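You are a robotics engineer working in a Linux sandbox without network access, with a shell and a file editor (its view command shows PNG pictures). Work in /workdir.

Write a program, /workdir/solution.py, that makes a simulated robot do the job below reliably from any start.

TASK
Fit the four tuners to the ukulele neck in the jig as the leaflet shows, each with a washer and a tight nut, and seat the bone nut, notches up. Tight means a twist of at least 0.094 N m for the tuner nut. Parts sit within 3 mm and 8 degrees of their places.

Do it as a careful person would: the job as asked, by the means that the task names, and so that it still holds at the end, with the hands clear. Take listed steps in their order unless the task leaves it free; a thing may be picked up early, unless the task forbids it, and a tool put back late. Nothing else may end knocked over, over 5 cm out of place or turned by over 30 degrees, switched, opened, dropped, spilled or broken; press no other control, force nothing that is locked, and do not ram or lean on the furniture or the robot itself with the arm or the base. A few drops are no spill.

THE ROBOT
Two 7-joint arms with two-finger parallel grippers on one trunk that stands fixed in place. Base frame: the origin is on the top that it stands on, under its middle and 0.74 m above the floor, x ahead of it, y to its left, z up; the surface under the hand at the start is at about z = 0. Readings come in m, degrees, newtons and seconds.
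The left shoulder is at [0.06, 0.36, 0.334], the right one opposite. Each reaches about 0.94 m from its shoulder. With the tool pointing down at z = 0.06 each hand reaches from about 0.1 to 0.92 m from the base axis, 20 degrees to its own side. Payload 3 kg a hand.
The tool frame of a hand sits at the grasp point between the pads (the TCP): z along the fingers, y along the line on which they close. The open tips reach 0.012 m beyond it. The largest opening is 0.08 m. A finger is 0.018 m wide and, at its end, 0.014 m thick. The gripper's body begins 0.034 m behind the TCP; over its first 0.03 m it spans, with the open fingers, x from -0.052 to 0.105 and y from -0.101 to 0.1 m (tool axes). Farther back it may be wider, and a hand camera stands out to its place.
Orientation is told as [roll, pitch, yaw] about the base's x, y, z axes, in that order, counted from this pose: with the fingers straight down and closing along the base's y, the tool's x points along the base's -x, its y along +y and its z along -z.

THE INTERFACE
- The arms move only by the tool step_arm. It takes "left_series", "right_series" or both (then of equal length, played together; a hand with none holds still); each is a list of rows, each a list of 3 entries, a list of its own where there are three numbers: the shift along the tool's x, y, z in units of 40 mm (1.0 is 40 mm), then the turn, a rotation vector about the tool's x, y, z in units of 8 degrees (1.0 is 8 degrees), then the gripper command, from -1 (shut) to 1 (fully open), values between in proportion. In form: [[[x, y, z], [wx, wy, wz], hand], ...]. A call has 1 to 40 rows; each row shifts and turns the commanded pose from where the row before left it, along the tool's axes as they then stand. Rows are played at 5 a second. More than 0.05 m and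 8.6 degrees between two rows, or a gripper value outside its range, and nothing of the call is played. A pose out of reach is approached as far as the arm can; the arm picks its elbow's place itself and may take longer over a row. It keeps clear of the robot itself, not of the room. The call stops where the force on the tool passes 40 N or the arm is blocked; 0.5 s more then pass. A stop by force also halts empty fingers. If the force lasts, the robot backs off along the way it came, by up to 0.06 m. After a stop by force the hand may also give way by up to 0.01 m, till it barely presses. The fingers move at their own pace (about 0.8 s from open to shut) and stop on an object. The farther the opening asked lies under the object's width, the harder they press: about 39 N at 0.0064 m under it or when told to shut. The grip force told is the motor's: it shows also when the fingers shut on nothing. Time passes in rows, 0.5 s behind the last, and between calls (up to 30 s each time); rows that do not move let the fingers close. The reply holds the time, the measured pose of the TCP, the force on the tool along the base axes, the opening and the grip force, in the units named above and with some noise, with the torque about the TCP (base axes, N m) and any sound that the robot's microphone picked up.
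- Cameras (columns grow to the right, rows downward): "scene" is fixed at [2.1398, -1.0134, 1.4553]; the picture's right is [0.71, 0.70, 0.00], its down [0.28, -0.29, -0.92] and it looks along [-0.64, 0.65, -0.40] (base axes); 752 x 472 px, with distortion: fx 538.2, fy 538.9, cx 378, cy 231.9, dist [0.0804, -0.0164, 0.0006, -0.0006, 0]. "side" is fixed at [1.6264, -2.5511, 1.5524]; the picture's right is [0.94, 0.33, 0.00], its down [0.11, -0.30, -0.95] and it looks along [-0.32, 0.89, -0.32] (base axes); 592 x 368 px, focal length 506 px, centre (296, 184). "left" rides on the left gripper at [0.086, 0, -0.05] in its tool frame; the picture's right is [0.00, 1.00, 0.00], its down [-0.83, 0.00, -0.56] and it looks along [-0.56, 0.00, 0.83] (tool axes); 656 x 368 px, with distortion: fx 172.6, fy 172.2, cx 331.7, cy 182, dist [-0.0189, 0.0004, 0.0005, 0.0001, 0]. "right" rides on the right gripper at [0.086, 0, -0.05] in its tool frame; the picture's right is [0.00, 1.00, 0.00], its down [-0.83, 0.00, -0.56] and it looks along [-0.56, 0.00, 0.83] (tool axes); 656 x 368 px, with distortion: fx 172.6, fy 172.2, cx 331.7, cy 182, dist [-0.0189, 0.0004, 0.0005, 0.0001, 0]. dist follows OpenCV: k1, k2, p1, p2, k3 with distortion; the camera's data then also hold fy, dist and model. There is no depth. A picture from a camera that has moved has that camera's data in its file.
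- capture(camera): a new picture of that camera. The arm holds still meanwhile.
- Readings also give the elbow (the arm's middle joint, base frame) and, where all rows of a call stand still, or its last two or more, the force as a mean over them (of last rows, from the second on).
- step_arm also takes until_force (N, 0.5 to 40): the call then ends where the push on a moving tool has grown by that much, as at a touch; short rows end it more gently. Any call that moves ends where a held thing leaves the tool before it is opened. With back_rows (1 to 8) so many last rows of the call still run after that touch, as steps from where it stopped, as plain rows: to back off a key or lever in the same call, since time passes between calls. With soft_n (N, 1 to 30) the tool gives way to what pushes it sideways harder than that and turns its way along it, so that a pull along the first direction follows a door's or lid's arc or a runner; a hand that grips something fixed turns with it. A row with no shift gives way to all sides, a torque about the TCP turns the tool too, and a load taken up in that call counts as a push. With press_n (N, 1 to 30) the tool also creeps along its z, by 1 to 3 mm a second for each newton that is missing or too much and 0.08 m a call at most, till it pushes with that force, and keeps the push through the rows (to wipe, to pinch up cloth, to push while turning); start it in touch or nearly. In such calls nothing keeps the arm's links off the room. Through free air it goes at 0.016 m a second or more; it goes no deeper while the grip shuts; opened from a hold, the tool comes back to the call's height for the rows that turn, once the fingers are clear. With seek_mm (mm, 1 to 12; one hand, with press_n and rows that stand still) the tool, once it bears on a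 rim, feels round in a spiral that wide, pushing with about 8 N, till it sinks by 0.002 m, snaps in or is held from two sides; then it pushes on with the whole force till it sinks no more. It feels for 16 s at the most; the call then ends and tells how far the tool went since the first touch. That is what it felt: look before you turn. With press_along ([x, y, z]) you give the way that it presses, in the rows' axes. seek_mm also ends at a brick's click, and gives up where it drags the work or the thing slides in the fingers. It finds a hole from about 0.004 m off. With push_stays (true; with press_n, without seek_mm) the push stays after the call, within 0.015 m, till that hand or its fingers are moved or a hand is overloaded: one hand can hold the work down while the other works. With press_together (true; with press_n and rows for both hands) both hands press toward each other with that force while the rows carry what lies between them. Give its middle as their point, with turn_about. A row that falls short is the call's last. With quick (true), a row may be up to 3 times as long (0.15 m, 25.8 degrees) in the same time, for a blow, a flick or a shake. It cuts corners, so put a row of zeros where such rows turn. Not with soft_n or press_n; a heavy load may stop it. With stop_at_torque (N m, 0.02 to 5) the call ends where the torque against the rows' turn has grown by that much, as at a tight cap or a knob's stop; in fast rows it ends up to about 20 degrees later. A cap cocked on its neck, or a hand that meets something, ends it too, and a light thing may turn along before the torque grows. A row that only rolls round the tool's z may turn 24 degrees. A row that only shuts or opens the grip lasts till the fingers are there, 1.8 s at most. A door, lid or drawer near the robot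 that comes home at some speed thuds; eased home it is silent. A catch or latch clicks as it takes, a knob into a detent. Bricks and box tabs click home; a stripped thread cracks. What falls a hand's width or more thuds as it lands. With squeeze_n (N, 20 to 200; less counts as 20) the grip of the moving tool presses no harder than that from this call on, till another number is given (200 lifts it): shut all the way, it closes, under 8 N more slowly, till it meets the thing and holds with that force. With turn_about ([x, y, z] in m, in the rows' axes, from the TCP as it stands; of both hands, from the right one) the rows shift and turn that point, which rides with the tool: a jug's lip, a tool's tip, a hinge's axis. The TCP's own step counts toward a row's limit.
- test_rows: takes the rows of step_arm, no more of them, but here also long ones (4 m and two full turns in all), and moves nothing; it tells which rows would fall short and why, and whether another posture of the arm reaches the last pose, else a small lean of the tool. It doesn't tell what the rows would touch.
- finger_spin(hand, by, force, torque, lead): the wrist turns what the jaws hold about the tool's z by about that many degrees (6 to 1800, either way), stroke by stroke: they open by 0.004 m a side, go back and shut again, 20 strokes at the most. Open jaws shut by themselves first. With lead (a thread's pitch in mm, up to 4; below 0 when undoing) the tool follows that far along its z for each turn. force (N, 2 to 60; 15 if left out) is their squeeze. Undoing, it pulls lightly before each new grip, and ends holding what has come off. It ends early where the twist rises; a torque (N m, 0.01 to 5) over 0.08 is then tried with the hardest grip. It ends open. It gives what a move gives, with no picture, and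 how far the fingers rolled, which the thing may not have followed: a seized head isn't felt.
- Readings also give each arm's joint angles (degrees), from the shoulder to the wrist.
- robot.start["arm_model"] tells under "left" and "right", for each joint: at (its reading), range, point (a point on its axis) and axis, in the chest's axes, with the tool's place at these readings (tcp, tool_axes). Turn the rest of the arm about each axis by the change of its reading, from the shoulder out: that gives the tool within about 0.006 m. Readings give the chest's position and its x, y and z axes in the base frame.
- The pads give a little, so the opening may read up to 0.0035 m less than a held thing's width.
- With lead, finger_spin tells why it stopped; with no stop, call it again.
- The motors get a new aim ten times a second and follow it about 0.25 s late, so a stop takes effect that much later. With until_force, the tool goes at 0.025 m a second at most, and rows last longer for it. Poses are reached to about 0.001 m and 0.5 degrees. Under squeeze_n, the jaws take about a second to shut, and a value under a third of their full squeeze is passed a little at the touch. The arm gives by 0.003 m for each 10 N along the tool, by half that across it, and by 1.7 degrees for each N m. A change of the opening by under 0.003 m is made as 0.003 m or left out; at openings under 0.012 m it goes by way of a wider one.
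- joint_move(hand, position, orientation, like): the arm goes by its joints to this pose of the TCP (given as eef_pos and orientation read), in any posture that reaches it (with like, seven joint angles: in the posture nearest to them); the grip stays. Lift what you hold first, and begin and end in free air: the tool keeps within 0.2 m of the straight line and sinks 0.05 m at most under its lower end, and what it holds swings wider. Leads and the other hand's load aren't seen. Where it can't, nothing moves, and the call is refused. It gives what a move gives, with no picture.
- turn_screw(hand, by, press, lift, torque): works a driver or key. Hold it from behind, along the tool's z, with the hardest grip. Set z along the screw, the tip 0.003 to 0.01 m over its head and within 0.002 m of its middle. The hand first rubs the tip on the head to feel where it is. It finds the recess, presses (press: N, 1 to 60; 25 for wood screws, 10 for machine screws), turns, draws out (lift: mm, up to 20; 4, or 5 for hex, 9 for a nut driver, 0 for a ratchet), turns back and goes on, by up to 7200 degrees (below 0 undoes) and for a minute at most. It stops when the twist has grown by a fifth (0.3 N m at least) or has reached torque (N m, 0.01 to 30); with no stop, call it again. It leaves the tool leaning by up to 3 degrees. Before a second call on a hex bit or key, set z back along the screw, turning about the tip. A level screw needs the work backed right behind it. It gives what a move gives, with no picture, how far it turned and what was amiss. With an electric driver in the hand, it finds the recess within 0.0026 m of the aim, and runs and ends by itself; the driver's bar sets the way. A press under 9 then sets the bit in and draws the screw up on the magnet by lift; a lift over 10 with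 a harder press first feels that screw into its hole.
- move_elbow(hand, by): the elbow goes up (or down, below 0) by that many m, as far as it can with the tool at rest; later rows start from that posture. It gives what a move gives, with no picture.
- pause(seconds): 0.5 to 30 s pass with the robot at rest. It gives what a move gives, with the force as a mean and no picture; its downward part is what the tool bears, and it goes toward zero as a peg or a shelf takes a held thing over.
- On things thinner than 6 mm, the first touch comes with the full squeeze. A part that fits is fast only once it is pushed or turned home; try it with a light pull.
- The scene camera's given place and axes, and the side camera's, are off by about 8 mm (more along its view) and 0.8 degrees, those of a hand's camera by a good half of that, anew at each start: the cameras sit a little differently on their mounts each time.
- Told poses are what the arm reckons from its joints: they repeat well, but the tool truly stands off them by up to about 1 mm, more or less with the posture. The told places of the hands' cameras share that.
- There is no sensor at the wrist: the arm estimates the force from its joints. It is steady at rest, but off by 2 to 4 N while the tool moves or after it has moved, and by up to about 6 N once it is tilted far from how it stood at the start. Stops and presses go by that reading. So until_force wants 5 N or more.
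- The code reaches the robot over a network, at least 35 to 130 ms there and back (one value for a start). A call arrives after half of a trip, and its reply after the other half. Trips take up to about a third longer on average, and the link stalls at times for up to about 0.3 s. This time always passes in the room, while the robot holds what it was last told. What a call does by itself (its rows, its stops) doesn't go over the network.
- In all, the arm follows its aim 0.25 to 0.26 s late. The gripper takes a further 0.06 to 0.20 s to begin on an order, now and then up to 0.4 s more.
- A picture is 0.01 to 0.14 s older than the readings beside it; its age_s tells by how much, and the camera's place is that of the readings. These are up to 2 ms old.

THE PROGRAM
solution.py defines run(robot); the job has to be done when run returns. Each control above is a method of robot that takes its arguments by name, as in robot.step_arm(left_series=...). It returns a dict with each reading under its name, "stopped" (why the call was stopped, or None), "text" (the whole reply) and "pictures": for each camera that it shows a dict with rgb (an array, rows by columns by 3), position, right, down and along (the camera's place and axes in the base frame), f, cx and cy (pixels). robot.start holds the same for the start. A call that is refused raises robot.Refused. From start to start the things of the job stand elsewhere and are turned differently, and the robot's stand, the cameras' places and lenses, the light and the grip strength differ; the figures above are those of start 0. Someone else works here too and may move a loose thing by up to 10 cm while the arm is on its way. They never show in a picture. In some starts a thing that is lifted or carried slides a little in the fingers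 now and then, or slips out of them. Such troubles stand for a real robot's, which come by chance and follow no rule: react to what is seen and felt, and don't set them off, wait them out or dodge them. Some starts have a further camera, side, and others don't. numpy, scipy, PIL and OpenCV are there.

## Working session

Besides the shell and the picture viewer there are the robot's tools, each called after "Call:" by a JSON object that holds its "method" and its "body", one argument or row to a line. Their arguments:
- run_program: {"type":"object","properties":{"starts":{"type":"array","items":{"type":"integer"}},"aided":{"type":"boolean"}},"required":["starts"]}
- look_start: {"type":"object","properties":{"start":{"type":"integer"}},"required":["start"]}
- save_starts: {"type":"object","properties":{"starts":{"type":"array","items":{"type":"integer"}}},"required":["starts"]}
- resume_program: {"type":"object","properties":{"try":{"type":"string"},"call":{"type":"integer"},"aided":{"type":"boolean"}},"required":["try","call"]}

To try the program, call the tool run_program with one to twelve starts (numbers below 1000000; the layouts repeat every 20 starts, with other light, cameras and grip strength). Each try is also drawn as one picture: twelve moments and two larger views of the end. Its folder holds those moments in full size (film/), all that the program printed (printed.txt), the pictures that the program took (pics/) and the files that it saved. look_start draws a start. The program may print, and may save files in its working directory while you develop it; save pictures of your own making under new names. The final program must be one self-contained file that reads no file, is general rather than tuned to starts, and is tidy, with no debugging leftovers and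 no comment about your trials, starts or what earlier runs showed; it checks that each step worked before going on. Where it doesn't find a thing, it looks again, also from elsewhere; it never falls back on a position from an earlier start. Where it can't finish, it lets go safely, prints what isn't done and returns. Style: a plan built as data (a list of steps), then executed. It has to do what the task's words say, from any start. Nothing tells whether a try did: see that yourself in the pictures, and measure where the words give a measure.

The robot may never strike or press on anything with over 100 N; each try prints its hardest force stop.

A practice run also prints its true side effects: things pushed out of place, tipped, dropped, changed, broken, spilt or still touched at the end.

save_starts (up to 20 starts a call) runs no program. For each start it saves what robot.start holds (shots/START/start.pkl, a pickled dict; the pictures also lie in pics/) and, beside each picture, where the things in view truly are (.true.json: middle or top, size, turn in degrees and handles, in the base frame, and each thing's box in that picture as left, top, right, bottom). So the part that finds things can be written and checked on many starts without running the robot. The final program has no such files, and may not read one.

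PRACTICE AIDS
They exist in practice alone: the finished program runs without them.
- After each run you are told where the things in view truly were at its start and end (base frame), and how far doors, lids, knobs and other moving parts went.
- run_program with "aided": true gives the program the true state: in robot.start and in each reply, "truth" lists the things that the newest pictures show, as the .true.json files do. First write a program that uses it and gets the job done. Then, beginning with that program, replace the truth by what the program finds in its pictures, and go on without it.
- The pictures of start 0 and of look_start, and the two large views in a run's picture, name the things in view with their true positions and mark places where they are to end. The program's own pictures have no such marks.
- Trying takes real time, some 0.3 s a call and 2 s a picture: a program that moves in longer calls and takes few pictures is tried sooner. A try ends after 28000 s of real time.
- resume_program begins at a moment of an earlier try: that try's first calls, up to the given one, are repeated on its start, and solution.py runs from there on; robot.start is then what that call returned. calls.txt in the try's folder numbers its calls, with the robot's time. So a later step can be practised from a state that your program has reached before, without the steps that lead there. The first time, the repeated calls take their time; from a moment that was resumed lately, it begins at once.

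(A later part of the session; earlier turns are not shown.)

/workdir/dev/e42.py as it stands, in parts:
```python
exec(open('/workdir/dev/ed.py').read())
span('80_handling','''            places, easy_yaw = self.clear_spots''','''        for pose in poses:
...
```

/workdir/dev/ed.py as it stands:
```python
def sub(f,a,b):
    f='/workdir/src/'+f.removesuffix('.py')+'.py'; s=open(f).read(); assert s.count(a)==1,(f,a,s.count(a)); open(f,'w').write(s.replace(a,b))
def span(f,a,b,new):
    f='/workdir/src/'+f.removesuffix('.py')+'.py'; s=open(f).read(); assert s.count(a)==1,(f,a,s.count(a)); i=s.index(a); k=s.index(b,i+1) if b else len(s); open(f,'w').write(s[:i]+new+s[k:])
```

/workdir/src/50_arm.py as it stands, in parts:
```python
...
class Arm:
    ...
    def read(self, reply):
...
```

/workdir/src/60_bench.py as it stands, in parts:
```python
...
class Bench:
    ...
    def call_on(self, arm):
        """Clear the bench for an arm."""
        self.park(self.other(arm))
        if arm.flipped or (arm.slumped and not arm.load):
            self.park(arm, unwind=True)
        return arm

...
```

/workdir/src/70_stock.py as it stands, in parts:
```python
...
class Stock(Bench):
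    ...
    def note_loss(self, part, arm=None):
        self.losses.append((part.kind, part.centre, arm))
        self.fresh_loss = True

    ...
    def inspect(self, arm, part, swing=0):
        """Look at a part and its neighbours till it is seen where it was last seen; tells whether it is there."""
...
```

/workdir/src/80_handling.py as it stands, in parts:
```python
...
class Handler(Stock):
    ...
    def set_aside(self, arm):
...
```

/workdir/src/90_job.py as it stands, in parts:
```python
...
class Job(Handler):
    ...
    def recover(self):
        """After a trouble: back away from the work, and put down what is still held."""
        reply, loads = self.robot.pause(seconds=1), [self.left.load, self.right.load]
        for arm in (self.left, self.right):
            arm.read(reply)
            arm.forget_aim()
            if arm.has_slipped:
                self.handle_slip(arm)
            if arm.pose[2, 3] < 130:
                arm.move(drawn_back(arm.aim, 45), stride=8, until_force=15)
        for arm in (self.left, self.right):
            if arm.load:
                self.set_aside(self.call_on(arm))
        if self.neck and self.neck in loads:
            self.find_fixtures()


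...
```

```bash
cd /workdir && cat src/80_handling*
```

```text
# ---------------------------------------------------------------- grasps and seats

ALL_ROUND = range(0, 360, 15)
NECK_BALANCE = 20  # where along its length the neck hangs level


@dataclass(frozen=True, eq=False)
class Grasp:
    pose: np.ndarray  # of the tool in the part's frame, as the jaws close
    hold: np.ndarray  # of the part in the tool's frame, once it is pressed between them
    width: float
    cost: float
    lowest: float  # how far above its seat the part is brought; None if the grasp only serves to move it
    rake: float = 0.0  # how far one finger draws the part to the middle as the jaws close


def grasps(frame, width, headings, leans, pads, lowest=None, cost=0.0, skews=(0,)):
    """Grasps that close across a frame's z, lean about the closing line and have its origin at (x, z) on the pads."""
    found = []
    for heading, lean, skew, (x, z) in itertools.product(headings, leans, skews, pads):
        jaws, pad = frame @ tool_down((0, 0, 0), heading) @ turn(Y, lean), shift(-x, 0, -z)
        found.append(Grasp(jaws @ turn(X, skew) @ pad, inverse(jaws @ pad), width,
                           cost + 0.5 * abs(lean) + abs(skew) + 2 * abs(x), lowest))
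    return found


def tuner_grasps(side):
    bush, knob = shift(0, 0, 26), shift(31, 5 * side, 6) @ turn(X, 90)
    return (grasps(bush, 7.7, ALL_ROUND, steps(30, 10), [(0, 2)], -4)
            + grasps(bush, 7.7, ALL_ROUND, steps(90, 10), [(0, 2), (-4, 8), (4, 8)])
            + grasps(bush, 7.7, np.arange(0, 360, 7.5), steps(90, 10), [(0, 8), (0, 9.8)], cost=60)
            + grasps(knob, 5.6, (0, 180), steps(180, 15), [(0, 8)], cost=30, skews=steps(20, 10)))


def neck_grasps():
    found = []
    for y in NECK_BALANCE + np.array([0, -20, 25, -45, 50]):
        middle, width, leans, cost = shift(0, y, 70), 38.9 + 0.039 * y, steps(20, 10), (y - NECK_BALANCE) ** 2 / 4
        if abs(y - NECK_BALANCE) < 30:
            found += grasps(middle, width, [-90], leans, [(0, 6)], -1.5, cost)
        for roll, span, pad in ((0, width, 6), (-90, 20, 4), (90, 20, 4), (180, width, 8)):
            found += grasps(middle @ turn(Y, roll), span, (-90, 90), leans, [(0, pad)], None, cost, steps(20, 10))
    return found


def washer_grasps():
    rim, headings = shift(0, 0, WASHER_HEIGHT / 2), np.arange(0, 360, 7.5)
    return ([grasp for lean in steps(20, 5)
             for grasp in grasps(rim, 17, headings, [lean], [(0, 5.5 + 0.12 * abs(lean))], 9.5)]
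            + grasps(rim, 17, ALL_ROUND, [0], [(0, 11.3)], 9.5, cost=40)
            + grasps(rim, 17, ALL_ROUND, steps(90, 10), [(0, 9.5), (-8.3, 11.7), (8.3, 11.7)], cost=40))


def nut_grasps():
    middle, flats = shift(0, 0, NUT_HEIGHT / 2), range(0, 360, 60)
    return (grasps(middle, 13.1, flats, [0], [(0, 10)], 3)
            + grasps(middle, 13.1, flats, steps(90, 10), [(x, 10) for x in (0, -6, 6, -9, 9)])
            + grasps(middle, 14.0, ALL_ROUND, steps(90, 10), [(x, 10) for x in (0, -5, 5)], cost=25))


def bone_grasps():
    faces, ends = (-90, 90), (0, 180)
    return (grasps(shift(0, 0, 7.5), 5, faces, [0], [(x, 10.2) for x in (0, -4, 4)], -1.5)
            + grasps(shift(0, 0, 6), 5, faces, steps(60, 10), [(x, 9) for x in (0, -12, 12)])
            + grasps(shift(0, 0, 5), 36, ends, steps(180, 5), [(0, 9), (-7.5, 10.9), (7.5, 10.9)]))


def pinches(part, headings):
    """Grasps across a ring or the bone nut in whatever way it lies; it may turn as the jaws close."""
    frame, corners = inverse(part.pose) @ shift(*part.centre), apply(part.pose, part.shape.corners)
    widths = [np.ptp(corners @ level(heading + 90)) for heading in headings]
    pads = list(itertools.product(steps(9, 3), (6, 9, 11.5)))
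    return [grasp for heading, width in zip(headings, widths)
            for grasp in grasps(frame, width, [heading], steps(30, 10), pads, cost=4 * width)]


def raking(choice):
    """The same grasps with the hand set off to either side, as far as the open jaws allow."""
    return [replace(grasp, pose=grasp.pose @ shift(0, side * rake, 0), rake=rake)
            for grasp in choice for rake in [(WIDEST - 10 - grasp.width) / 2] for side in (-1, 1)]


@dataclass(frozen=True, eq=False)
class Recipe:
    """How a part is held and brought into its seat."""
    grasps: list
    hover: float  # height over the seat at which it is clear of everything
    entered: float  # if it stops higher than this over the seat, it stands on a rim
    force: float  # that ends the way down
    squeeze: float = 200


RECIPES = {
    TUNERS[1]: Recipe(tuner_grasps(1), 14, 3.5, 12),
    TUNERS[-1]: Recipe(tuner_grasps(-1), 14, 3.5, 12),
    NECK: Recipe(neck_grasps(), 38, 2, 12),
    WASHER: Recipe(washer_grasps(), 26, 15, 5, squeeze=20),
    NUT: Recipe(nut_grasps(), 25, 12.5, 6),
    BONE: Recipe(bone_grasps(), 12, 2, 8)}
MARGINS = [(14, 3.0, 0), (9, 1.5, 20), (5, 0.5, 50)]  # opening over the part's width, room kept, cost
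LANE_X, LANE_Y, LANE_HEIGHT = 115, 265, 75  # the way round the jig on which parts are carried


def drawn_back(pose, length):
    """A tool pose drawn back along the jaws' faces, as nearly upward as they allow."""
    return shift(*length * unit(Z - pose[2, 1] * pose[:3, 1])) @ pose


def hand_tilt(pose):
    return 180 - tilt(pose)


def attitudes(shape, hold, width, drop=0.0):
    """Tool poses that set a held part on a spot at the origin, with their costs; round it the floor may drop."""
    fingers, options = finger_shape(round(width + RELEASE)).corners, []
    topples = 1 if shape in (WASHER, NUT) else 2
    for lean in steps(55, 5):
        tool = FINGERS_DOWN @ turn(Y, lean)
        bottom, fingertip, hand = (apply(tool, corners)[:, 2].min() for corners in (
            apply(hold, shape.corners), fingers, HAND.corners + 3 * Z))
        fall = max(0, bottom - min(fingertip, hand + drop) + 1)
        options.append((topples * tilt(tool @ hold) + 0.3 * abs(lean) + 1.5 * fall + 20 * max(0, fall - 9) + 0.2 * drop,
                        raised(tool, fall + 0.5 - bottom)))
    return sorted(options, key=lambda option: option[0])


def on_rest(roll, yaw):
    """The neck's pose on the mat with its head just above the rest."""
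    rolled = turn(Y, roll) @ shift(*-HEAD.centre)
    head, heel = (apply(rolled, NECK.corners[end * NECK.corners[:, 1] > 100])[:, 2].min() for end in (-1, 1))
    pitch = np.degrees(np.arctan2(MAT_TOP - heel - REST_TOP + head, 315))
    return shift(*REST_MIDDLE) @ shift(0, 0, 1 - head) @ turn(Z, yaw) @ turn(X, pitch) @ rolled


# ---------------------------------------------------------------- taking and putting down

class Handler(Stock):
    """Plans and makes the moves with a part in the hand."""

    def jaws_fit(self, arm, pose, opening, margin, ignore=None):
        """Whether the hand can come down to a pose with this opening, keeping a margin to its sides."""
        return (all(arm.reaches(drawn_back(pose, back), 3, 170) for back in (0, 40))
                and self.room(arm, pose, opening, ignore) > -0.4
                and all(self.room(arm, drawn_back(pose, back), opening, ignore) > margin
                        for back in (margin + 0.6, 10, 20, 30, 40)))

    def takings(self, part, rate, choice=None):
        """Arm, grasp and opening for each way to take a part, roomy and well rated ones first."""
        choice, options = choice or RECIPES[part.shape].grasps, []
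        poses = part.pose @ np.array([grasp.pose for grasp in choice])
        above_ground = (self.ground().settle(HAND, poses) - poses)[:, 2, 3] < 1
        for rank, arm in enumerate(self.arms_for(part.centre)):
            for grasp, pose in itertools.compress(zip(choice, poses), above_ground):
                cost = rate(arm, grasp) if hand_tilt(pose) < 52 else None
                if cost is not None:
                    cost += 100 * rank + hand_tilt(pose) / 2 + arm.strain(pose)
                    options += [(cost + extra, arm, grasp, min(WIDEST, grasp.width + 2 * grasp.rake + wider), margin)
                                for wider, margin, extra in MARGINS]
        for _, arm, grasp, opening, margin in sorted(options, key=lambda option: option[0]):
            pose, shut = part.pose @ grasp.pose, grasp.width + 2
            if (self.jaws_fit(arm, pose, opening, margin) and self.room(arm, pose, shut, part) > -0.4
                    and Thing(finger_shape(round(shut)), np.eye(4)).clearance(Thing(part.shape, grasp.hold)) > 0):
                yield arm, grasp, opening

    def can_take(self, part):
        return next(self.takings(part, lambda *_: 0), None) is not None

    def free_seats(self, arm, part, grasp):
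        """Vacant seats and the tool pose at each: the least strained first, and those behind others."""
        height = max(1, grasp.lowest)
        return sorted(((seat, raised(self.jig.pose @ seat @ grasp.pose, height)) for seat in self.vacant(part)),
                      key=lambda option: arm.strain(option[1]) - flat_distance(option[1][:3, 3], part.centre) / 20)

    def fittings(self, part):
        """Arm, grasp, opening and seat for each way to fit a part from where it lies."""
        def rate(arm, grasp):
            if grasp.lowest is None or (part is self.neck and arm is self.right):
                return None
            if part.shape in (WASHER, NUT):
                return grasp.cost
            return min((grasp.cost + arm.strain(pose) for _, pose in self.free_seats(arm, part, grasp)), default=None)

        for arm, grasp, opening in self.takings(part, rate):
            for seat, pose in self.free_seats(arm, part, grasp):
                if arm.reaches(pose) and self.jaws_fit(arm, pose, grasp.width + RELEASE, 0.5, part):
                    yield arm, grasp, opening, seat
                    break

    def clear_spots(self, arm, part):
        """Level spots with room for a part, each with the drop around it: on the mat and on the neck's rest."""
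        heights = Ground([thing for thing in self.things if thing is not part])
        near, wide = (np.vstack([ring(radius, 0, 40) for radius in range(4, most, 6)]) for most in (56, 140))
        places = apply(self.mat.pose, grid(np.arange(-50, 215, 12), steps(460, 12)).reshape(-1, 3))
        places = [place + heights.under(place) * Z for place in places
                  if np.ptp(heights.under(place + near)) == 0 and heights.under(place) < MAT_TOP + 1]
        places.sort(key=lambda place: flat_distance(place, part.centre) + flat_distance(place, arm.shoulder + 430 * X)
                    + 200 * part.snags * (heights.under(place + wide).max() > REST_TOP))
        return {0.0: places[:30:5], REST_TOP - MAT_TOP: [apply(self.mat.pose, REST_MIDDLE)]}

    def ways_down(self, part, hold, width):
        """Cost, tool pose and drop of the attitudes in which a part can be set down, the best first."""
        drops = [0.0] + [REST_TOP - MAT_TOP] * (self.neck.seat is not None)
        options = [(cost, tool, drop) for drop in drops for cost, tool in attitudes(part.shape, hold, width, drop)[:3]]
        return sorted(options, key=lambda option: option[0])

    def resting_places(self, arm, part, hold, width):
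        """Tool poses that leave a part on a clear spot, as upright as may be."""
        if part is self.neck:
            rolls = sorted(steps(max(0, tilt(part.pose) - 15), 4), key=abs)
            poses = [self.mat.pose @ on_rest(roll, yaw) @ inverse(hold)
                     for roll in rolls for yaw in sorted(steps(12, 4), key=abs)]
        else:
            places, poses = self.clear_spots(arm, part), []
            for _, tool, drop in self.ways_down(part, hold, width):
                held = tool @ hold
                # a part that will topple is left pointing outward, from where the hand can come at it aslant
                easy_yaw = 30 * arm.side - bearing(held[:3, 2]) if tilt(held) > 25 else -45 * arm.side
                centred = shift(*-apply(held, part.shape.centre)[:2]) @ tool
                poses += [shift(*place) @ turn(Z, easy_yaw + self.swing + yaw) @ centred
                          for yaw in sorted(steps(180, 30), key=abs) for place in places[drop]]
        for pose in poses:
            if (hand_tilt(pose) < 60 and arm.reaches(pose) and self.jaws_fit(arm, pose, width + RELEASE, 0.5, part)
                    and all(Thing(part.shape, raised(pose @ hold, 3)).clearance(thing) > 0
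                            for thing in self.things if thing is not part)):
                yield pose

    def take_to_fit(self, part):
        """Take a part so that it can be fitted; gives the arm, the grasp and the seat, or None."""
        for arm, grasp, opening, seat in itertools.islice(self.fittings(part), 20):
            if self.take(arm, part, grasp, opening):
                return arm, grasp, seat
        return None

    def rearrange(self, part):
        """Move a part that cannot be fitted from where it lies to a clear spot."""
        def rate(_, grasp):
            if part is self.neck:
                return 2 * hand_tilt(grasp.pose) + grasp.cost / 2
            return self.ways_down(part, grasp.hold, grasp.width)[0][0] + grasp.cost / 2

        options = [self.takings(part, rate)]
        if part.shape in (WASHER, NUT, BONE):
            direct = pinches(part, bearing(self.jig.pose[:3, 0]) + np.arange(0, 360, 10))
            options += [self.takings(part, lambda _, grasp: grasp.cost, choice) for choice in (direct, raking(direct))]
        for arm, grasp, opening in itertools.chain(*(itertools.islice(option, 60) for option in options)):
            can_rest = next(self.resting_places(arm, part, grasp.hold, grasp.width), None) is not None
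            if can_rest and self.take(arm, part, grasp, opening):
                return self.set_aside(arm)
        if part.kind and part.snags > 1:
            self.forget(part)
        raise Stuck("there is no room to take hold of the part")

    def reach_round(self, arm, part, grasp, opening):
        """Bring the open jaws down round a part; tells whether the arm has a way there."""
        pose = part.pose @ grasp.pose
        self.call_on(arm).asked_opening = opening
        way = self.route(arm, drawn_back(pose, 40))
        if way is None or not arm.can_follow(way + [pose]):
            return False
        self.follow(arm, way)
        self.check_still_there(part, arm.look())
        arm.move(drawn_back(pose, 20), stride=10)
        arm.feel(pose, 4, 8)
        if gap(arm.pose, pose)[0] > 2:
            raise Trouble("the jaws met something on their way down")
        arm.centre_jaws(pose)
        return True

    def take(self, arm, part, grasp, opening):
        """Grip and lift a part; tells whether the arm has a way there."""
        if not self.reach_round(arm, part, grasp, opening):
            return False
        miss = (inverse(arm.pose) @ part.pose @ grasp.pose)[:3, 3]
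        arm.grip(0, RECIPES[part.shape].squeeze)
        if not arm.holds(grasp.width):
            arm.grip(opening)
            if part.kind and part.snags > 1:
                self.forget(part)
            raise Trouble("the jaws did not close on the part")
        arm.load, arm.hold, arm.held_width = part, shift(miss[0], 0, miss[2]) @ grasp.hold, grasp.width
        if not arm.move(raised(arm.aim, self.lift(arm)), stride=8) or arm.has_slipped:
            raise Trouble("the part did not come up with the jaws")
        return True

    def lift(self, arm):
        """How high a load is lifted; a neck that is held off its balance may dip."""
        return 60 + 1.2 * abs(inverse(arm.hold)[1, 3] - NECK_BALANCE) if arm.load is self.neck else 25

    def check_still_there(self, part, view):
        hiding = self.screens(part.centre, part)
        pose = fit(part.shape, part.pose, [view], FLAT, COARSE[2:], hiding)
        found, expected = support(part.shape, pose, [view], hiding)
        moved = found < 0.2 * (expected - 15) or np.linalg.norm(apply(pose, part.shape.centre) - part.centre) > 3
        if moved and not self.mirages_at(part.centre):  # a part that was found there again merely shows badly
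            self.mirages.append(part.centre)
            raise (Astray if part is self.neck else Trouble)("the part has moved")

    def let_go(self, arm):
        """Open the jaws and draw back; a neck that stands aslant is rolled on by drawing aside first."""
        part = arm.load
        arm.release()
        if part is self.neck and tilt(part.pose) > 25:
            arm.move(shift(*40 * unit(-arm.aim[:3, 2] * (1, 1, 0)) + 10 * Z) @ arm.aim, stride=3, until_force=20)
        arm.move(drawn_back(arm.aim, 30), stride=8)

    def set_aside(self, arm):
        for pose in itertools.islice(self.resting_places(arm, arm.load, arm.hold, arm.held_width), 12):
            way = self.route(arm, raised(pose, self.lift(arm) - 5))
            if way and arm.can_follow(way + [pose]):
                self.follow(arm, way + [raised(pose, 20)])
                arm.feel(pose, 3, 7)
                return self.let_go(arm)
        self.park(arm, unwind=True)
        raise Trouble("there is no clear spot to put the part down")

    def refit_hold(self, arm, view, pitches, gain):
        """Correct the hold if a view fits a shifted load better by a gain; tells whether it does."""
        part, pivot = arm.load, apply(arm.pose, 6 * Z)
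        spins = steps(15 * (part.kind is TUNER_KIND), 2.5)
        poses = [about(pivot, turn(arm.pose[:3, 1], pitch)) @ raised(part.pose, -slide) @ turn(Z, spin)
                 for pitch, slide, spin in itertools.product(pitches, np.arange(-2, 16, 0.7), spins)]
        pose, sway = search(part.shape, np.array(poses), [view], 1.0, 1)[0], max(pitches) / 10
        slack = 0.1 + sway / 4, 0.1 + sway / 4, 1.5, sway, sway, spins.max() / 4
        pose = fit(part.shape, pose, [view], slack, frame=pose)
        better = match(part.shape, pose, [view]) > max(0.19, match(part.shape, part.pose, [view])) + gain
        if better:
            arm.hold = inverse(arm.pose) @ pose
            part.put(pose)
        return better

    def check_hold(self, arm, view):
        """See whether the load has slid down or turned between the jaws."""
        part = arm.load
        if arm.has_slipped:
            raise Trouble("the part has turned over in the jaws")
        if part.kind in (TUNER_KIND, BONE_KIND):
            self.refit_hold(arm, view, [0], 0.16)
            if match(part.shape, part.pose, [view]) < 0.13 and self.refit_hold(arm, view, steps(24, 3), 0.22):
                raise Trouble("the part hangs aslant in the jaws")

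    def over(self, arm, seat, height):
        """The tool pose that has its load this high over a seat."""
        return raised(self.jig.pose @ seat @ inverse(arm.hold), height)

    def lane(self, arm, end):
        """Tool poses that lead to the head over the open mat, where a part that falls can be picked up again."""
        (x, y, _), (end_x, end_y, end_z) = apply(inverse(self.jig.pose), [arm.aim[:3, 3], end[:3, 3]])
        beside = (LANE_X, np.clip(y, -LANE_Y, LANE_Y), LANE_HEIGHT)
        if abs(x) < 40 and abs(y) < 215:
            return []
        if arm.load.kind is TUNER_KIND and y < -215:
            places = [(end_x, -LANE_Y, end_z)]
        else:
            places = [beside, (LANE_X, end_y, end_z)]
        return [shift(*place) @ turn(Z, bearing(place - arm.shoulder) - bearing(end[:3, 3] - arm.shoulder))
                @ shift(*-end[:3, 3]) @ end for place in apply(self.jig.pose, places)]

    def carry(self, arm, seat):
        """Bring the load over its seat, and measure both from there."""
        hover, views = RECIPES[arm.load.shape].hover, []
        for pose in self.lane(arm, self.over(arm, seat, hover + 12)):
            way = self.route(arm, pose)
            if way:
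                self.follow(arm, way)
        for height in (hover + 12, hover):
            views.append(arm.look())
            self.check_hold(arm, views[-1])
            if not self.refit_jig(views) and height == hover:
                self.measure_jig(arm)
            self.travel(arm, self.over(arm, seat, height))

    def insert(self, arm, seat, lowest):
        """Lower the load into its seat, trying small offsets while it lands on a rim."""
        recipe = RECIPES[arm.load.shape]
        self.carry(arm, seat)
        for offset in np.vstack([ring(0, 0, 1), ring(0.8, 0, 5), ring(1.6, 0, 8)]):
            aside = shift(*offset)
            if offset.any():
                arm.move(raised(arm.aim, 2.5), aside @ self.over(arm, seat, self.height_over(arm, seat) + 2.5))
            arm.feel(aside @ self.over(arm, seat, lowest), 2, recipe.force)
            if arm.has_slipped:
                raise Trouble("the part has slipped out of the jaws")
            if self.height_over(arm, seat) < recipe.entered:
                return
        raise Trouble("the part does not go into its place")

    def height_over(self, arm, seat):
        return arm.pose[2, 3] - self.over(arm, seat, 0)[2, 3]
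```

```bash
cd /workdir && for x in "156 789" "164 3480" "167 584"; do set -- $x; echo "== $1"; grep -n -E "^ *($(($2-4))|$(($2-3))|$(($2-2))|$(($2-1))|$2|$(($2+1))|$(($2+2)))[ :.]" runs/047_start$1/calls.txt | cut -c1-260; done; ls runs/047_start156 | head -30; cat dev/trace.py | head -80
```

```text
== 156
785:785 939.5 s step_arm
786:786 939.5 s capture
787:787 941.0 s step_arm
788:788 943.0 s step_arm
789:789 944.0 s step_arm
790:790 944.8 s step_arm
791:791 946.4 s pause
== 164
3476:3476 3985.8 s step_arm
3477:3477 3986.9 s step_arm
3478:3478 3988.1 s step_arm
3479:3479 3989.2 s step_arm
3480:3480 3990.1 s step_arm
3481:3481 3991.9 s step_arm
3482:3482 3992.0 s test_rows
== 167
580:580 848.6 s capture
581:581 850.2 s step_arm
582:582 852.3 s step_arm
583:583 853.5 s step_arm
584:584 854.6 s step_arm
585:585 856.4 s step_arm
586:586 856.7 s test_rows
calls.txt
film
film.png
k013_notice.pkl
k023_notice.pkl
k026_look16.pkl
k029_look16.pkl
k032_look13.pkl
k033_still13.pkl
k034_hold.pkl
k034_jig.pkl
k035_hold.pkl
k035_jig.pkl
k038_look14.pkl
k039_still14.pkl
k040_hold.pkl
k040_jig.pkl
k041_hold.pkl
k041_jig.pkl
k044_jig.pkl
k044_look14.pkl
k047_look15.pkl
k048_still15.pkl
k049_hold.pkl
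k049_jig.pkl
k050_hold.pkl
k050_jig.pkl
k053_jig.pkl
k053_look15.pkl
k056_look13.pkl

import functools, io, os, traceback
LOG=open('log.txt','w',buffering=1); CLOG=open('moves.txt','w',buffering=1); TRUTH={}; SHOT=[0]; CALLS=[0]
def log(*a): print(*a,file=LOG)
def f1(v): return '('+' '.join('%.1f'%x for x in np.ravel(v))+')'
def name_of(t): return t.kind.name if t.kind else 'neck'
def terr(t):
    key={'tuner':'ukulele tuner','nut':'tuner nut','bone nut':'bone','washer':'washer','neck':'ukulele neck'}[name_of(t)]
    c=[np.array(x['centre'])*1000 for x in TRUTH.get('now',[]) if key in x['name']]
    return '' if not c else ' true%+.1f'%min(np.linalg.norm(x-t.centre) for x in c)
def show(j,t): L=inverse(j.jig.pose)@t.pose; return f"{name_of(t)}{'-' if t.shape is TUNERS[-1] else ''} {f1(L[:3,3])} y{bearing(L[:3,0]):.0f} t{tilt(L):.0f} s{t.score:.2f}{terr(t)}"
NAMED={}
for _k,_v in list(globals().items()):
    if isinstance(_v,(Shape,Kind)) or _k in ("Job","Arm","Thing"): NAMED[_k]=_v
NAMED.update(T1=TUNERS[1],T2=TUNERS[-1])
class _P(pickle.Pickler):
    def persistent_id(self,o):
        if o is ROBOT[0]: return 'robot'
        for k,v in NAMED.items():
            if o is v: return k
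class _U(pickle.Unpickler):
    def persistent_load(self,k): return ROBOT[0] if k=='robot' else NAMED[k]
ROBOT=[None]
def stash(j,name,**extra):
    r=[a.reply for a in (j.left,j.right)]; j.left.reply=j.right.reply=None
    _P(open(name+'.pkl','wb')).dump(dict(job=j,**extra)); j.left.reply,j.right.reply=r
def unstash(f): return _U(open(f,'rb')).load()
def vmeta(V): return [dict(n=v.n,name=v.arm.name,tool=v.tool,opening=v.op) for v in V]
def hook(cls,name):
    def deco(f):
        old=getattr(cls,name)
        def new(*a,**k): return f(old,*a,**k)
        setattr(cls,name,new)
        for s in PLAN:
            if s.action is old: object.__setattr__(s,'action',new)
    return deco
class Spy:
    def __init__(s,r): s.r=r; s.start=r.start; s.Refused=r.Refused
    def __getattr__(s,n):
        def call(**k):
            CALLS[0]+=1; out=getattr(s.r,n)(**k)
            if n not in('capture','test_rows'):
                h=k.get('hand') or ('left' if 'left_series' in k else 'right')
                print(CALLS[0],n,h,len(k.get(h+'_series',[])),{a:b for a,b in k.items() if 'series' not in a and a!='hand'} or '',f1(np.array(out[h+'_eef_pos'])*1000),f1(out[h+'_orientation']),'F',f1(out[h+'_contact_force']),'w%.1f'%(out[h+'_width']*1000),'j',f1(out[h+'_joint angles']),(out.get('stopped') or '')[:90],file=CLOG)
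            elif n=='capture': print(CALLS[0],'capture',SHOT[0]+1,k['camera'],file=CLOG)
            if n=='capture': SHOT[0]+=1; TRUTH['now']=out.get('truth',[])
            if out.get('stopped') and 'until_force' not in k and n!='finger_spin' or any('out of reach' in x for x in out): log('   STOP',CALLS[0],n,(out.get('stopped') or 'out of reach')[:110])
            for x in out:
                if 'sound' in x or 'heard' in x: log('   SOUND',CALLS[0],out[x])
            if n=='joint_move': log('   JOINT',CALLS[0],out[k['hand']+'_joint angles'],out.get('stopped'))
            if n=='finger_spin': log('   spin',out.get('fingers rolled'),f1(np.array(out[k['hand']+'_eef_pos'])*1000),(out.get('stopped') or '')[:50])
            return out
        return call
@hook(Arm,'look')
def _(old,a): v=old(a); v.n=SHOT[0]; v.op=a.opening; LASTV.append(v); del LASTV[:-6]; return v
LASTV=[]
def snap(j,tag,V,**extra): stash(j,f'k{V[-1].n:03d}_{tag}',views=vmeta(V),truth=TRUTH.get('now'),**extra)
@hook(Job,'find_fixtures')
def _(old,j):
    old(j); V=LASTV[-3:]; log(' fixtures jig',desc(j.jig.pose),'%.2f'%match(JIG,j.jig.pose,V,[j.neck]),show(j,j.neck),'%.2f'%match(NECK,j.neck.pose,V),'leaf',f1(j.leaflet.pose[:2,3]),'%.2f'%match(LEAFLET,j.leaflet.pose,V))
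@hook(Job,'calibrate')
def _(old,j,n): old(j,n); log(' cal',n,desc(j.jig.pose),'%.2f'%match(JIG,j.jig.pose,LASTV[-5:],[j.neck]))
@hook(Job,'notice')
def _(old,j,kind,V,c):
    snap(j,'notice',V); b=list(j.things); H=old(j,kind,V,c)
    for t in j.things:
        if t not in b: log('  noticed',V[-1].n,show(j,t))
    return H
@hook(Job,'follow_up')
def _(old,j,H):
    for t in [t for t in H if j.is_new(t)][:3]: log('  hunch',show(j,t))
    old(j,H)
@hook(Job,'forget')
def _(old,j,t): log('  forget',show(j,t)); old(j,t)
@hook(Job,'search_head')
def _(old,j,k): log(' search head'); old(j,k)
@hook(Job,'measure_neck')
def _(old,j):
    b=j.neck.pose
    try: return old(j)
```

```bash
cd /workdir && for x in "156 789" "164 3480" "167 584"; do set -- $x; echo "== $1"; awk -v n=$2 '$1>=n-5 && $1<=n+3' runs/047_start$1/moves.txt | sed -E 's/ j \([^)]*\)//' | cut -c1-250; grep -n -B3 -A3 "STOP $2" runs/047_start$1/log.txt | cut -c1-200; done
```

```text
== 156
785 step_arm left 20  (548.8 283.0 61.5) (0.1 0.1 -48.5) F (0.2 -2.1 0.2) w31.0 
786 capture 171 left
787 step_arm left 4  (549.2 282.8 41.4) (0.1 0.2 -48.4) F (-1.2 -0.3 1.1) w31.0 
788 step_arm left 7 {'until_force': 8} (549.3 282.1 22.2) (0.0 0.1 -48.4) F (-0.2 -1.3 3.3) w31.0 
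789 step_arm left 1 {'squeeze_n': 20} (549.5 282.0 22.2) (0.0 0.1 -48.5) F (-0.1 -0.7 7.8) w22.9 stopped in row 1 (left hand): the force on the tool passed its limit at 40 N (the readings
790 step_arm left 1 {'squeeze_n': 200} (549.4 282.1 22.2) (0.0 0.1 -48.5) F (0.4 -2.2 2.6) w31.0 
791 pause right 0 {'seconds': 1} (480.2 -520.0 259.8) (0.0 0.2 45.2) F (0.0 1.4 0.1) w49.0 
792 step_arm left 8 {'until_force': 15} (549.0 281.8 67.2) (0.0 0.1 -48.5) F (-1.8 -1.3 -0.7) w31.0 
187-  noticed 167 washer (122.9 272.7 10.0) y7 t0 s0.86 true+0.6
188-  look 170 washer (122.7 272.8 10.0) y11 t0 s0.87 true+0.4 moved 0.2
189-  hover 171 m0.76 w68 (0.2 -0.0 0.0)
190:   STOP 789 step_arm stopped in row 1 (left hand): the force on the tool passed its limit at 40 N (the readings are from after the 
191-!! 790 put on washer 4: the jaws did not close on the part
192-  look 174 washer (122.8 272.9 10.0) y22 t0 s0.83 true+0.4 moved 0.1
193-  hover 175 m0.75 w69 (0.0 -0.1 0.0)
== 164
3475 step_arm left 5  (381.8 384.7 32.3) (0.2 3.3 -44.9) F (1.7 1.3 0.7) w27.9 
3476 step_arm left 7 {'until_force': 8} (381.7 384.8 13.4) (0.1 3.2 -44.9) F (3.5 1.4 0.9) w27.9 
3477 step_arm left 3  (381.7 384.8 13.4) (0.1 3.2 -44.9) F (3.8 1.7 0.8) w27.9 
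3478 step_arm left 3  (381.7 384.8 13.4) (0.1 3.2 -44.9) F (4.1 1.5 1.0) w27.9 
3479 step_arm left 3  (381.7 384.8 13.4) (0.1 3.2 -44.9) F (4.0 1.4 0.8) w27.9 
3480 step_arm left 1 {'squeeze_n': 200} (380.7 383.7 13.2) (0.1 3.2 -44.8) F (2.2 0.7 -0.1) w13.3 stopped in row 1 (left hand): the force on the tool passed its limit at 40 N (the readings
3481 step_arm left 6  (380.8 383.5 37.9) (0.1 3.2 -44.8) F (2.3 -1.1 -1.9) w12.1 
907-  set aside nut (116.6 289.6 10.3) y180 t0 s0.81 true+13.0
908-  look 1045 nut (8.5 422.0 -0.9) y60 t3 s0.73 true+1.3 moved 1.3
909-  hover 1046 m0.73 w83 (-0.3 -0.5 0.0)
910:   STOP 3480 step_arm stopped in row 1 (left hand): the force on the tool passed its limit at 40 N (the readings are from after the 
911-  take left nut True tilt 3 yaw -45 open+14 cost 35 w12.1 miss (-0.6 0.0 0.8)
912-  set aside nut (19.5 420.9 0.4) y105 t0 s0.73 true+12.0
913-  look 1049 nut (81.2 421.1 0.0) y75 t0 s0.75 true+0.9 moved 0.8
== 167
579 step_arm left 16  (323.2 278.5 55.1) (-0.1 20.0 3.0) F (-1.3 -2.2 1.8) w23.4 
580 capture 131 left
581 step_arm left 5  (323.5 278.1 34.8) (-0.1 20.0 3.0) F (-2.1 -1.3 1.8) w23.4 
582 step_arm left 8 {'until_force': 8} (323.3 278.4 14.6) (-0.1 20.1 3.0) F (-1.6 -3.2 2.2) w23.4 stopped in row 8 (left hand): the force on the tool passed its limit at 40 N (the readings
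583 step_arm left 3 {'until_force': 8} (323.4 278.5 14.7) (-0.1 20.1 3.0) F (-1.7 -3.3 2.4) w23.4 
584 step_arm left 1 {'squeeze_n': 200} (323.6 278.5 14.3) (-0.1 20.1 3.0) F (-1.1 -1.8 0.3) w13.3 stopped in row 1 (left hand): the force on the tool passed its limit at 40 N (the readings
585 step_arm left 6  (323.8 277.9 39.4) (-0.1 20.1 3.0) F (-2.8 -1.3 -0.4) w13.3 
153-== 16 screw on and tighten nut 2 call 567 real 1187
154-  look 130 nut (-101.5 269.1 0.0) y48 t0 s0.84 true+0.7 moved 0.2
155-  hover 131 m0.75 w82 (-0.0 -0.0 0.0)
156:   STOP 584 step_arm stopped in row 1 (left hand): the force on the tool passed its limit at 40 N (the readings are from after the 
157-  take left nut True tilt 20 yaw 3 open+9 cost 45 w13.3 miss (-0.0 0.0 0.4)
158-  set aside nut (20.4 421.6 1.9) y-0 t0 s0.84 true+135.5
159-  look 134 nut (-103.4 365.8 0.0) y-21 t0 s0.73 true+0.8 moved 0.6
```

```bash
cd /workdir && ls runs/047_start156 | grep -v pkl; cat runs/047_start156/printed.txt | head; grep -h "STOP" runs/04[1-7]*/log.txt | sed -E 's/STOP [0-9]+//; s/row [0-9]+/row/' | cut -c1-100 | sort | uniq -c | sort -rn
```

```text
calls.txt
film
film.png
log.txt
moves.txt
pics
printed.txt
solution.py
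put in tuner 1: the part does not go into its place
put on washer 1: the left arm was stopped on its way
put on washer 3: the left arm was stopped on its way
put on washer 4: the left arm was stopped on its way
put on washer 4: the jaws did not close on the part
The tuners, washers, nuts and the bone nut are fitted.
     42     step_arm stopped in row (left hand): the held thing left the tool; the commanded pose is now the
     10     step_arm stopped in row (right hand): the held thing left the tool; the commanded pose is now th
      6     step_arm stopped in row (left hand): the force on the tool passed its limit at 40 N (the reading
      6     step_arm out of reach
      4     move_elbow out of reach
      2     step_arm stopped in row (right hand): the arm was blocked (upper arm on something outside); the 
      1     step_arm stopped in row (right hand): the arm was blocked; the commanded pose is now the measure
      1     step_arm stopped in row (right hand): the arm was blocked (arm near the robot's body); the comma
```

```bash
cd /workdir && python3 - <<'E'
exec(open('/workdir/dev/ed.py').read())
sub('90_job','''        for arm in (self.left, self.right):
            if arm.load:
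                self.set_aside(self.call_on(arm))
        if self.neck''','''        for arm in (self.left, self.right):
            part = arm.load
            if part:
                self.set_aside(self.call_on(arm))
                if part.kind and not self.inspect(arm, part):
                    self.note_loss(part)
        if self.neck''')
E
grep -h "w0\.[0-9] stopped\|w1\.[0-9] stopped" runs/04[1-7]*/moves.txt | grep -o "w[01]\.[0-9]" | sort | uniq -c; cat build.sh dev.sh
```

```text
#!/bin/bash
cd /workdir; cat src/*.py "$@" > solution.py; python3 -m py_compile solution.py && wc -l solution.py; rm -rf __pycache__
#!/bin/bash
cd /workdir; ./build.sh dev/dbg.py dev/trace.py
```

```bash
cd /workdir && python3 - <<'E'
exec(open('/workdir/dev/ed.py').read())
sub('90_job','if part.kind and not self.inspect(arm, part):','if part.kind and not self.inspect(self.call_on(arm), part):')
E
./build.sh && cp -r src backup/src_048 && sed -n 1,135p solution.py
```

```text
2200 solution.py
"""Fit four tuners, washers, nuts and the bone nut to a ukulele neck in its jig.

Lengths are millimetres, angles are degrees and poses are 4x4 matrices in the base
frame. Parts are found by fitting their edges to pictures of the hand cameras.
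"""
import itertools
from dataclasses import dataclass, replace
from functools import cached_property, lru_cache

import cv2
import numpy as np
from scipy.spatial.transform import Rotation


class Trouble(Exception):
    """A step did not work."""


class Stuck(Trouble):
    """An arm has no way to where it is wanted."""


class Astray(Trouble):
    """The jig or the neck is not where it was believed to be."""


# ---------------------------------------------------------------- geometry

X, Y, Z = np.eye(3)
FINGERS_DOWN = np.diag([-1.0, 1.0, -1.0, 1.0])


def shift(x=0.0, y=0.0, z=0.0):
    pose = np.eye(4)
    pose[:3, 3] = x, y, z
    return pose


def turn(axis, degrees=1.0):
    """Rotation by the vector axis * degrees."""
    pose = np.eye(4)
    pose[:3, :3] = cv2.Rodrigues(np.radians(np.asarray(axis, float) * degrees))[0]
    return pose


def turn_vector(pose):
    return Rotation.from_matrix(pose[:3, :3]).as_rotvec(degrees=True)


def inverse(pose):
    return np.linalg.inv(pose)


def apply(pose, points):
    return np.asarray(points, float) @ pose[:3, :3].T + pose[:3, 3]


def about(point, motion):
    """The motion, carried out about a point instead of the origin."""
    return shift(*point) @ motion @ shift(*-np.asarray(point, float))


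def blend(start, end, share):
    pose = start @ turn(turn_vector(inverse(start) @ end), share)
    pose[:3, 3] = start[:3, 3] + share * (end[:3, 3] - start[:3, 3])
    return pose


def gap(first, second):
    """Distance and angle between two poses."""
    between = inverse(first) @ second
    return np.linalg.norm(between[:3, 3]), np.linalg.norm(turn_vector(between))


def unit(vectors):
    vectors = np.asarray(vectors, float)
    return vectors / (np.linalg.norm(vectors, axis=-1, keepdims=True) + 1e-12)


def onto(first, second):
    """The least turn that takes one unit vector to another."""
    axis = np.cross(first, second)
    return turn(unit(axis), np.degrees(np.arctan2(np.linalg.norm(axis), first @ second)))


def wrap(degrees):
    return (degrees + 180) % 360 - 180


def bearing(vector):
    return np.degrees(np.arctan2(vector[1], vector[0]))


def level(degrees):
    """The horizontal unit vector with this bearing."""
    return turn(Z, degrees)[:3, 0]


def tilt(pose):
    """Angle between the pose's z and the vertical."""
    return np.degrees(np.arccos(np.clip(pose[2, 2], -1, 1)))


def tool_down(point, yaw):
    """Tool pose with the fingers straight down; the camera trails behind the yaw."""
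    return shift(*point) @ turn(Z, yaw) @ FINGERS_DOWN


def tool_yaw(pose):
    return bearing(pose[:3, 1]) - 90


def raised(pose, height):
    return shift(0, 0, height) @ pose


def levelled(pose):
    """The pose, set upright on the bench."""
    return shift(*pose[:2, 3]) @ turn(Z, bearing(pose[:3, 0]))


def between(poses, stride, swing):
    """Poses along the straight lines from the first pose through the others."""
    for start, end in zip(poses, poses[1:]):
        distance, angle = gap(start, end)
        count = int(max(1, np.ceil(distance / stride), np.ceil(angle / swing)))
        yield from (blend(start, end, (i + 1) / count) for i in range(count))


# ---------------------------------------------------------------- shapes

class Solid:
    """A convex body between two outlines with equally many corners."""

    def __init__(self, bottom, top, smooth=False, rims=(1.0, 1.0), sides=1.0):
```

```bash
cd /workdir && grep -n -i -E "truth|open\(|pickle|start [0-9]|trial|debug|TODO|runs?/" solution.py | head; cat src/20_shapes.py
```

```text
1425:        def is_open(spot):
# ---------------------------------------------------------------- shapes

class Solid:
    """A convex body between two outlines with equally many corners."""

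    def __init__(self, bottom, top, smooth=False, rims=(1.0, 1.0), sides=1.0):
        bottom, top = np.asarray(bottom, float), np.asarray(top, float)
        count = len(bottom)
        self.corners = np.vstack([bottom, top])
        walls = np.cross(np.roll(bottom, -1, 0) - bottom, top - bottom)
        caps = [np.cross(rim[1] - rim[0], rim[2] - rim[1]) for rim in (bottom, top)]
        normals = unit(np.vstack([walls, caps]))
        anchors = np.vstack([bottom, bottom[:1], top[:1]])
        outward = np.sign(((anchors - self.corners.mean(0)) * normals).sum(1))
        self.normals = normals * outward[:, None]
        self.offsets = (anchors * self.normals).sum(1)
        self.edges = []  # start, end, the two faces' normals, outline only, weight
        for i in range(count):
            wall, before = self.normals[i], self.normals[i - 1]
            self.edges.append((bottom[i], top[i], wall, before, smooth, sides))
            for rim, cap, weight in zip((bottom, top), self.normals[count:], rims):
                self.edges.append((rim[i], rim[(i + 1) % count], wall, cap, False, weight))


def ring(radius, z, count=20, x=0.0, y=0.0):
    angles = np.arange(count) * 2 * np.pi / count
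    return np.c_[x + radius * np.cos(angles), y + radius * np.sin(angles), np.full(count, z)]


def outline(corners, z):
    return np.c_[corners, np.full(len(corners), z)]


def rectangle(xs, ys):
    return [(xs[0], ys[0]), (xs[1], ys[0]), (xs[1], ys[1]), (xs[0], ys[1])]


def mirrored(half):
    """A closed outline from its half at positive x."""
    return list(half) + [(-x, y) for x, y in half[::-1] if x]


def prism(corners, zs, **options):
    return Solid(outline(corners, zs[0]), outline(corners, zs[1]), **options)


def box(xs, ys, zs, **options):
    return prism(rectangle(xs, ys), zs, **options)


def cone(radii, zs, frame=np.eye(4), **options):
    ends = [apply(frame, ring(radius, z)) for radius, z in zip(radii, zs)]
    return Solid(*ends, smooth=True, **options)


def marks(points, facing=Z, closed=True, weight=1.0):
    """Edges drawn on a face."""
    points = np.asarray(points, float)
    pairs = zip(points, np.roll(points, -1, 0)) if closed else zip(points, points[1:])
    return [(start, end, facing, facing, False, weight) for start, end in pairs]


class Shape:
    """Solids and marks, sampled along their edges."""

    def __init__(self, solids, drawn=(), spacing=1.5):
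        self.solids = solids
        self.corners = np.vstack([solid.corners for solid in solids])
        self.centre = (self.corners.min(0) + self.corners.max(0)) / 2
        self.half = self.corners.max(0) - self.centre
        self.normals = np.vstack([solid.normals for solid in solids])
        self.offsets = np.concatenate([solid.offsets for solid in solids])
        self.first_face = np.cumsum([0] + [len(solid.offsets) for solid in solids[:-1]])
        samples = []
        for start, end, *rest in [edge for solid in solids for edge in solid.edges] + list(drawn):
            count = max(1, round(np.linalg.norm(end - start) / spacing))
            samples += [(start + (end - start) * (i + 0.5) / count, unit(end - start), *rest)
                        for i in range(count)]
        columns = [np.array(column) for column in zip(*samples)]
        self.skeleton = np.vstack([columns[0], self.corners])
        (self.points, self.tangents, self.face_a, self.face_b, self.outline_only,
         self.weights) = (column[columns[-1] > 0] for column in columns)

    def distance(self, points):
        """Distance of points from the body, below zero inside it."""
        heights = points @ self.normals.T - self.offsets
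        return np.maximum.reduceat(heights, self.first_face, axis=1).min(1)

    def hides(self, points, eye, margin):
        """Whether the body, grown by a margin, stands between the eye and each point."""
        heights = points @ self.normals.T - self.offsets - margin
        rates = (eye - points) @ self.normals.T
        crossing = -heights / np.where(np.abs(rates) < 1e-9, 1e-9, rates)
        enter = np.maximum.reduceat(np.where(rates < 0, crossing, 0), self.first_face, axis=1)
        leave = np.minimum.reduceat(np.where(rates < 0, 1, crossing), self.first_face, axis=1)
        return (np.maximum(enter, 0) < np.minimum(leave, 1)).any(1)

    def in_sight(self, eye):
        """Which edge samples show from an eye in the shape's frame."""
        sight = eye - self.points
        front_a, front_b = (sight * self.face_a).sum(1) > 0, (sight * self.face_b).sum(1) > 0
        seen = np.flatnonzero(np.where(self.outline_only, front_a ^ front_b, front_a | front_b))
        return seen[~self.hides(self.points[seen], eye, -0.4)]


class Thing:
    """A shape at the pose where it is believed to be."""

    def __init__(self, shape, pose, kind=None, score=0.0):
        self.shape, self.kind = shape, kind
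        self.score = score  # how well it matched the pictures
        self.seat = None  # its pose in the jig's frame, once it is fitted
        self.snags = 0  # how often handling it has failed
        self.put(pose)

    def put(self, pose):
        corners = apply(pose, self.shape.corners)
        self.pose, self.low, self.high = pose, corners.min(0), corners.max(0)

    @property
    def centre(self):
        return apply(self.pose, self.shape.centre)

    def clearance(self, other, enough=12.0):
        """The gap to another thing, below zero where they overlap."""
        least = max((self.low - other.high).max(), (other.low - self.high).max())
        if least > enough:
            return least
        least, between_them = enough, inverse(other.pose) @ self.pose
        for body, points in ((other.shape, apply(between_them, self.shape.skeleton)),
                             (self.shape, apply(inverse(between_them), other.shape.skeleton))):
            near = (np.abs(points - body.centre) < body.half + enough).all(1)
            if near.any():
                least = min(least, body.distance(points[near]).min())
        return least


# ---------------------------------------------------------------- the parts
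# The jig's frame lies on the bench under its middle, with the neck's head towards -y.
# The neck's frame is the jig's when it is seated; the others' z is up when they are fitted.

MAT_TOP, PLATE_TOP, BLOCK_TOP, POCKET_FLOOR = 10.0, 22.0, 56.0, 48.0
HEAD_BOTTOM, HEAD_TOP, SLOT_FLOOR, FRETBOARD_TOP = 60.0, 72.0, 73.0, 79.0
POSTS = [(19.0, -173.0), (19.0, -127.0), (-19.0, -173.0), (-19.0, -127.0)]
PEGS = [(0.0, 258.0), (0.0, 304.0), (-46.0, 258.0), (-46.0, 304.0)]
PEG_SHOULDER, REST_TOP = 18.0, 48.0
REST_MIDDLE = (165.0, -150.0, REST_TOP)
SLOT_Y = -88.0
NECK_AXIS = np.array([0.0, 0.0, 70.0])
BUSH_TOP = 32.0
WASHER_HEIGHT, NUT_HEIGHT, BONE_HEIGHT = 1.6, 6.5, 10.0
FINGERTIP = 12.4
UNSEEN = dict(rims=(0, 0), sides=0)  # for solids whose edges are not looked for


def tuner_shape(side, spacing=1.5):
    """A tuner with its shaft along x, offset to the left (side 1) or right (side -1)."""
    knob = [(23, -6.5), (25, -9), (33, -9), (36.6, -5.5), (36.6, 5.5), (33, 9), (25, 9), (23, 6.5)]
    return Shape([
        box((-9.6, 9.6), (-9.6, 9.6), (0, 11.3), rims=(0.4, 1), sides=0.5),
        cone((3.85, 3.85), (11.3, BUSH_TOP), rims=(0, 0)),
        cone((3, 2.2), (BUSH_TOP, 37.3), rims=(0, 0)),
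        cone((2.2, 3), (37.3, 42.2), rims=(0, 1)),
        cone((2.1, 2.1), (9.6, 23), shift(0, 5 * side, 6) @ turn(Y, 90), rims=(0, 0)),
        prism(np.add(knob, (0, 5 * side)), (3.2, 8.8), smooth=True)], spacing=spacing)


def jig_shape():
    drawn = []
    for x, y in POSTS:
        out = np.sign(x)
        rim = [(15.5, 1.5), (10.3, 1.5), (10.3, -10.3), (-10.3, -10.3), (-10.3, 10.3), (10.3, 10.3)]
        drawn += marks([(x + out * u, y + v, BLOCK_TOP) for u, v in rim], closed=False, weight=2)
    solids = [box((-60, 60), (-210, 210), (MAT_TOP, PLATE_TOP), rims=(0, 0.2), sides=0),
              box((-34.5, 34.5), (-198, -102), (PLATE_TOP, BLOCK_TOP), rims=(0, 0.7), sides=0)]
    solids += [box(xs, (144, 184), (PLATE_TOP, 32), rims=(0, 0), sides=0)
               for xs in ((27, 37), (-37, -27))]
    return Shape(solids, drawn, spacing=2.5)


def neck_shapes():
    """The head by itself, and the whole neck."""
    def back(y, half_width):
        angles = np.linspace(0, np.pi, 7)
        return np.c_[half_width * np.cos(angles), np.full(7, y), 73 - 13.5 * np.sin(angles)]

    half = [(22.5, -206.5), (32.8, -196), (32.8, -110), (18, -94)]
    head = prism(mirrored(half), (HEAD_BOTTOM, HEAD_TOP), rims=(0.3, 0), sides=0)
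    drawn = marks(outline(half[::-1] + [(0, -201)] + [(-x, y) for x, y in half], HEAD_TOP), closed=False)
    for x, y in POSTS:
        drawn += marks(ring(4.25, HEAD_TOP, 16, x, y), weight=2)
        drawn += marks(ring(4.25, HEAD_BOTTOM, 16, x, y), -Z, weight=2)
    frets = -85 + 432 * (1 - 2 ** (-np.arange(16) / 12))
    dots = [edge for fret in (5, 7, 10, 12, 15)
            for edge in marks(ring(2.6, FRETBOARD_TOP, 8, 0, frets[fret - 1:fret + 1].mean()))]
    heel = ring(1, 0, 12)[:, :2] * (24, 18) + (0, 164)
    return Shape([head], drawn, spacing=2.5), Shape([
        head, box((-18, 18), (-94, -91), (HEAD_BOTTOM, 76), rims=(0, 1), sides=0),
        prism(mirrored([(17.8, -85), (23.5, 210.5)]), (73, FRETBOARD_TOP), rims=(0.1, 0.6), sides=0),
        Solid(back(-94, 17.8), back(186, 23), smooth=True, rims=(0, 0), sides=0.3),
        prism(heel, (PLATE_TOP, 70), smooth=True, rims=(0.4, 0), sides=0.4)], drawn + dots, spacing=2.5)


def ring_part(solid, hole, height):
    return Shape([solid], marks(ring(hole, height)) + marks(ring(hole, 0), -Z), spacing=1.2)


def bone_shape():
    notches = []
    for y in (-13.9, -13.1, -4.9, -4.1, 4.1, 4.9, 13.1, 13.9):
        notches += marks([(-2, y, BONE_HEIGHT), (2, y, BONE_HEIGHT)], closed=False, weight=0.5)
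    return Shape([box((-2.5, 2.5), (-18, 18), (0, BONE_HEIGHT))], notches, spacing=1.2)


def mat_shape():
    """The mat with its pegs and the neck's rest; its frame is that of an unmoved jig."""
    solids = [box((-90, 230), (-360, 360), (0, MAT_TOP), **UNSEEN),
              box((140, 190), (-175, -125), (MAT_TOP, REST_TOP), rims=(0, 0.3), sides=0)]
    solids += [prism(ring(5.5, 0, 8, x, y)[:, :2], (MAT_TOP, PEG_SHOULDER), **UNSEEN) for x, y in PEGS]
    return Shape(solids, marks(outline(rectangle((-86.4, 226), (-357.5, 357.5)), MAT_TOP)), spacing=5)


@lru_cache
def finger_shape(opening):
    """The fingers at this opening, in the tool's frame."""
    solids = []
    for side in (-1, 1):
        def section(inner, outer, half, z):
            return outline(rectangle((-half, half), side * (opening / 2 + np.array([inner, outer]))), z)
        solids += [Solid(section(0, 14, 9, FINGERTIP), section(0, 14, 9, -6)),
                   Solid(section(7, 15, 10, -6), section(11, 26, 12, -21)),
                   Solid(section(11, 26, 12, -21), section(11, 26, 12, -36))]
    return Shape(solids, spacing=3)


HAND = Shape([box((-34, 34), (-104, 104), (-125, -32)), box((-55, 109), (-22, 22), (-100, -39)),
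              prism(ring(60, 0, 8)[:, :2], (-290, -125))], spacing=6)
FOREARM = Shape([prism(ring(80, 0, 8)[:, :2], (-60, 250))], spacing=15)
LEAFLET = Shape([Solid(outline(rectangle((-92.5, 92.5), (-210, 210)), 0),
                       outline(rectangle((-3, 3), (-210, 210)), 265))], spacing=8)
MAT = mat_shape()
TUNERS = {side: tuner_shape(side) for side in (1, -1)}
JIG = jig_shape()
HEAD, NECK = neck_shapes()
WASHER = ring_part(cone((8.5, 8.5), (0, WASHER_HEIGHT), rims=(0.3, 1), sides=0), 4.15, WASHER_HEIGHT)
NUT = ring_part(Solid(ring(7.6, 0, 6), ring(7.6, NUT_HEIGHT, 6), sides=0.4), 3.9, NUT_HEIGHT)
BONE = bone_shape()
```

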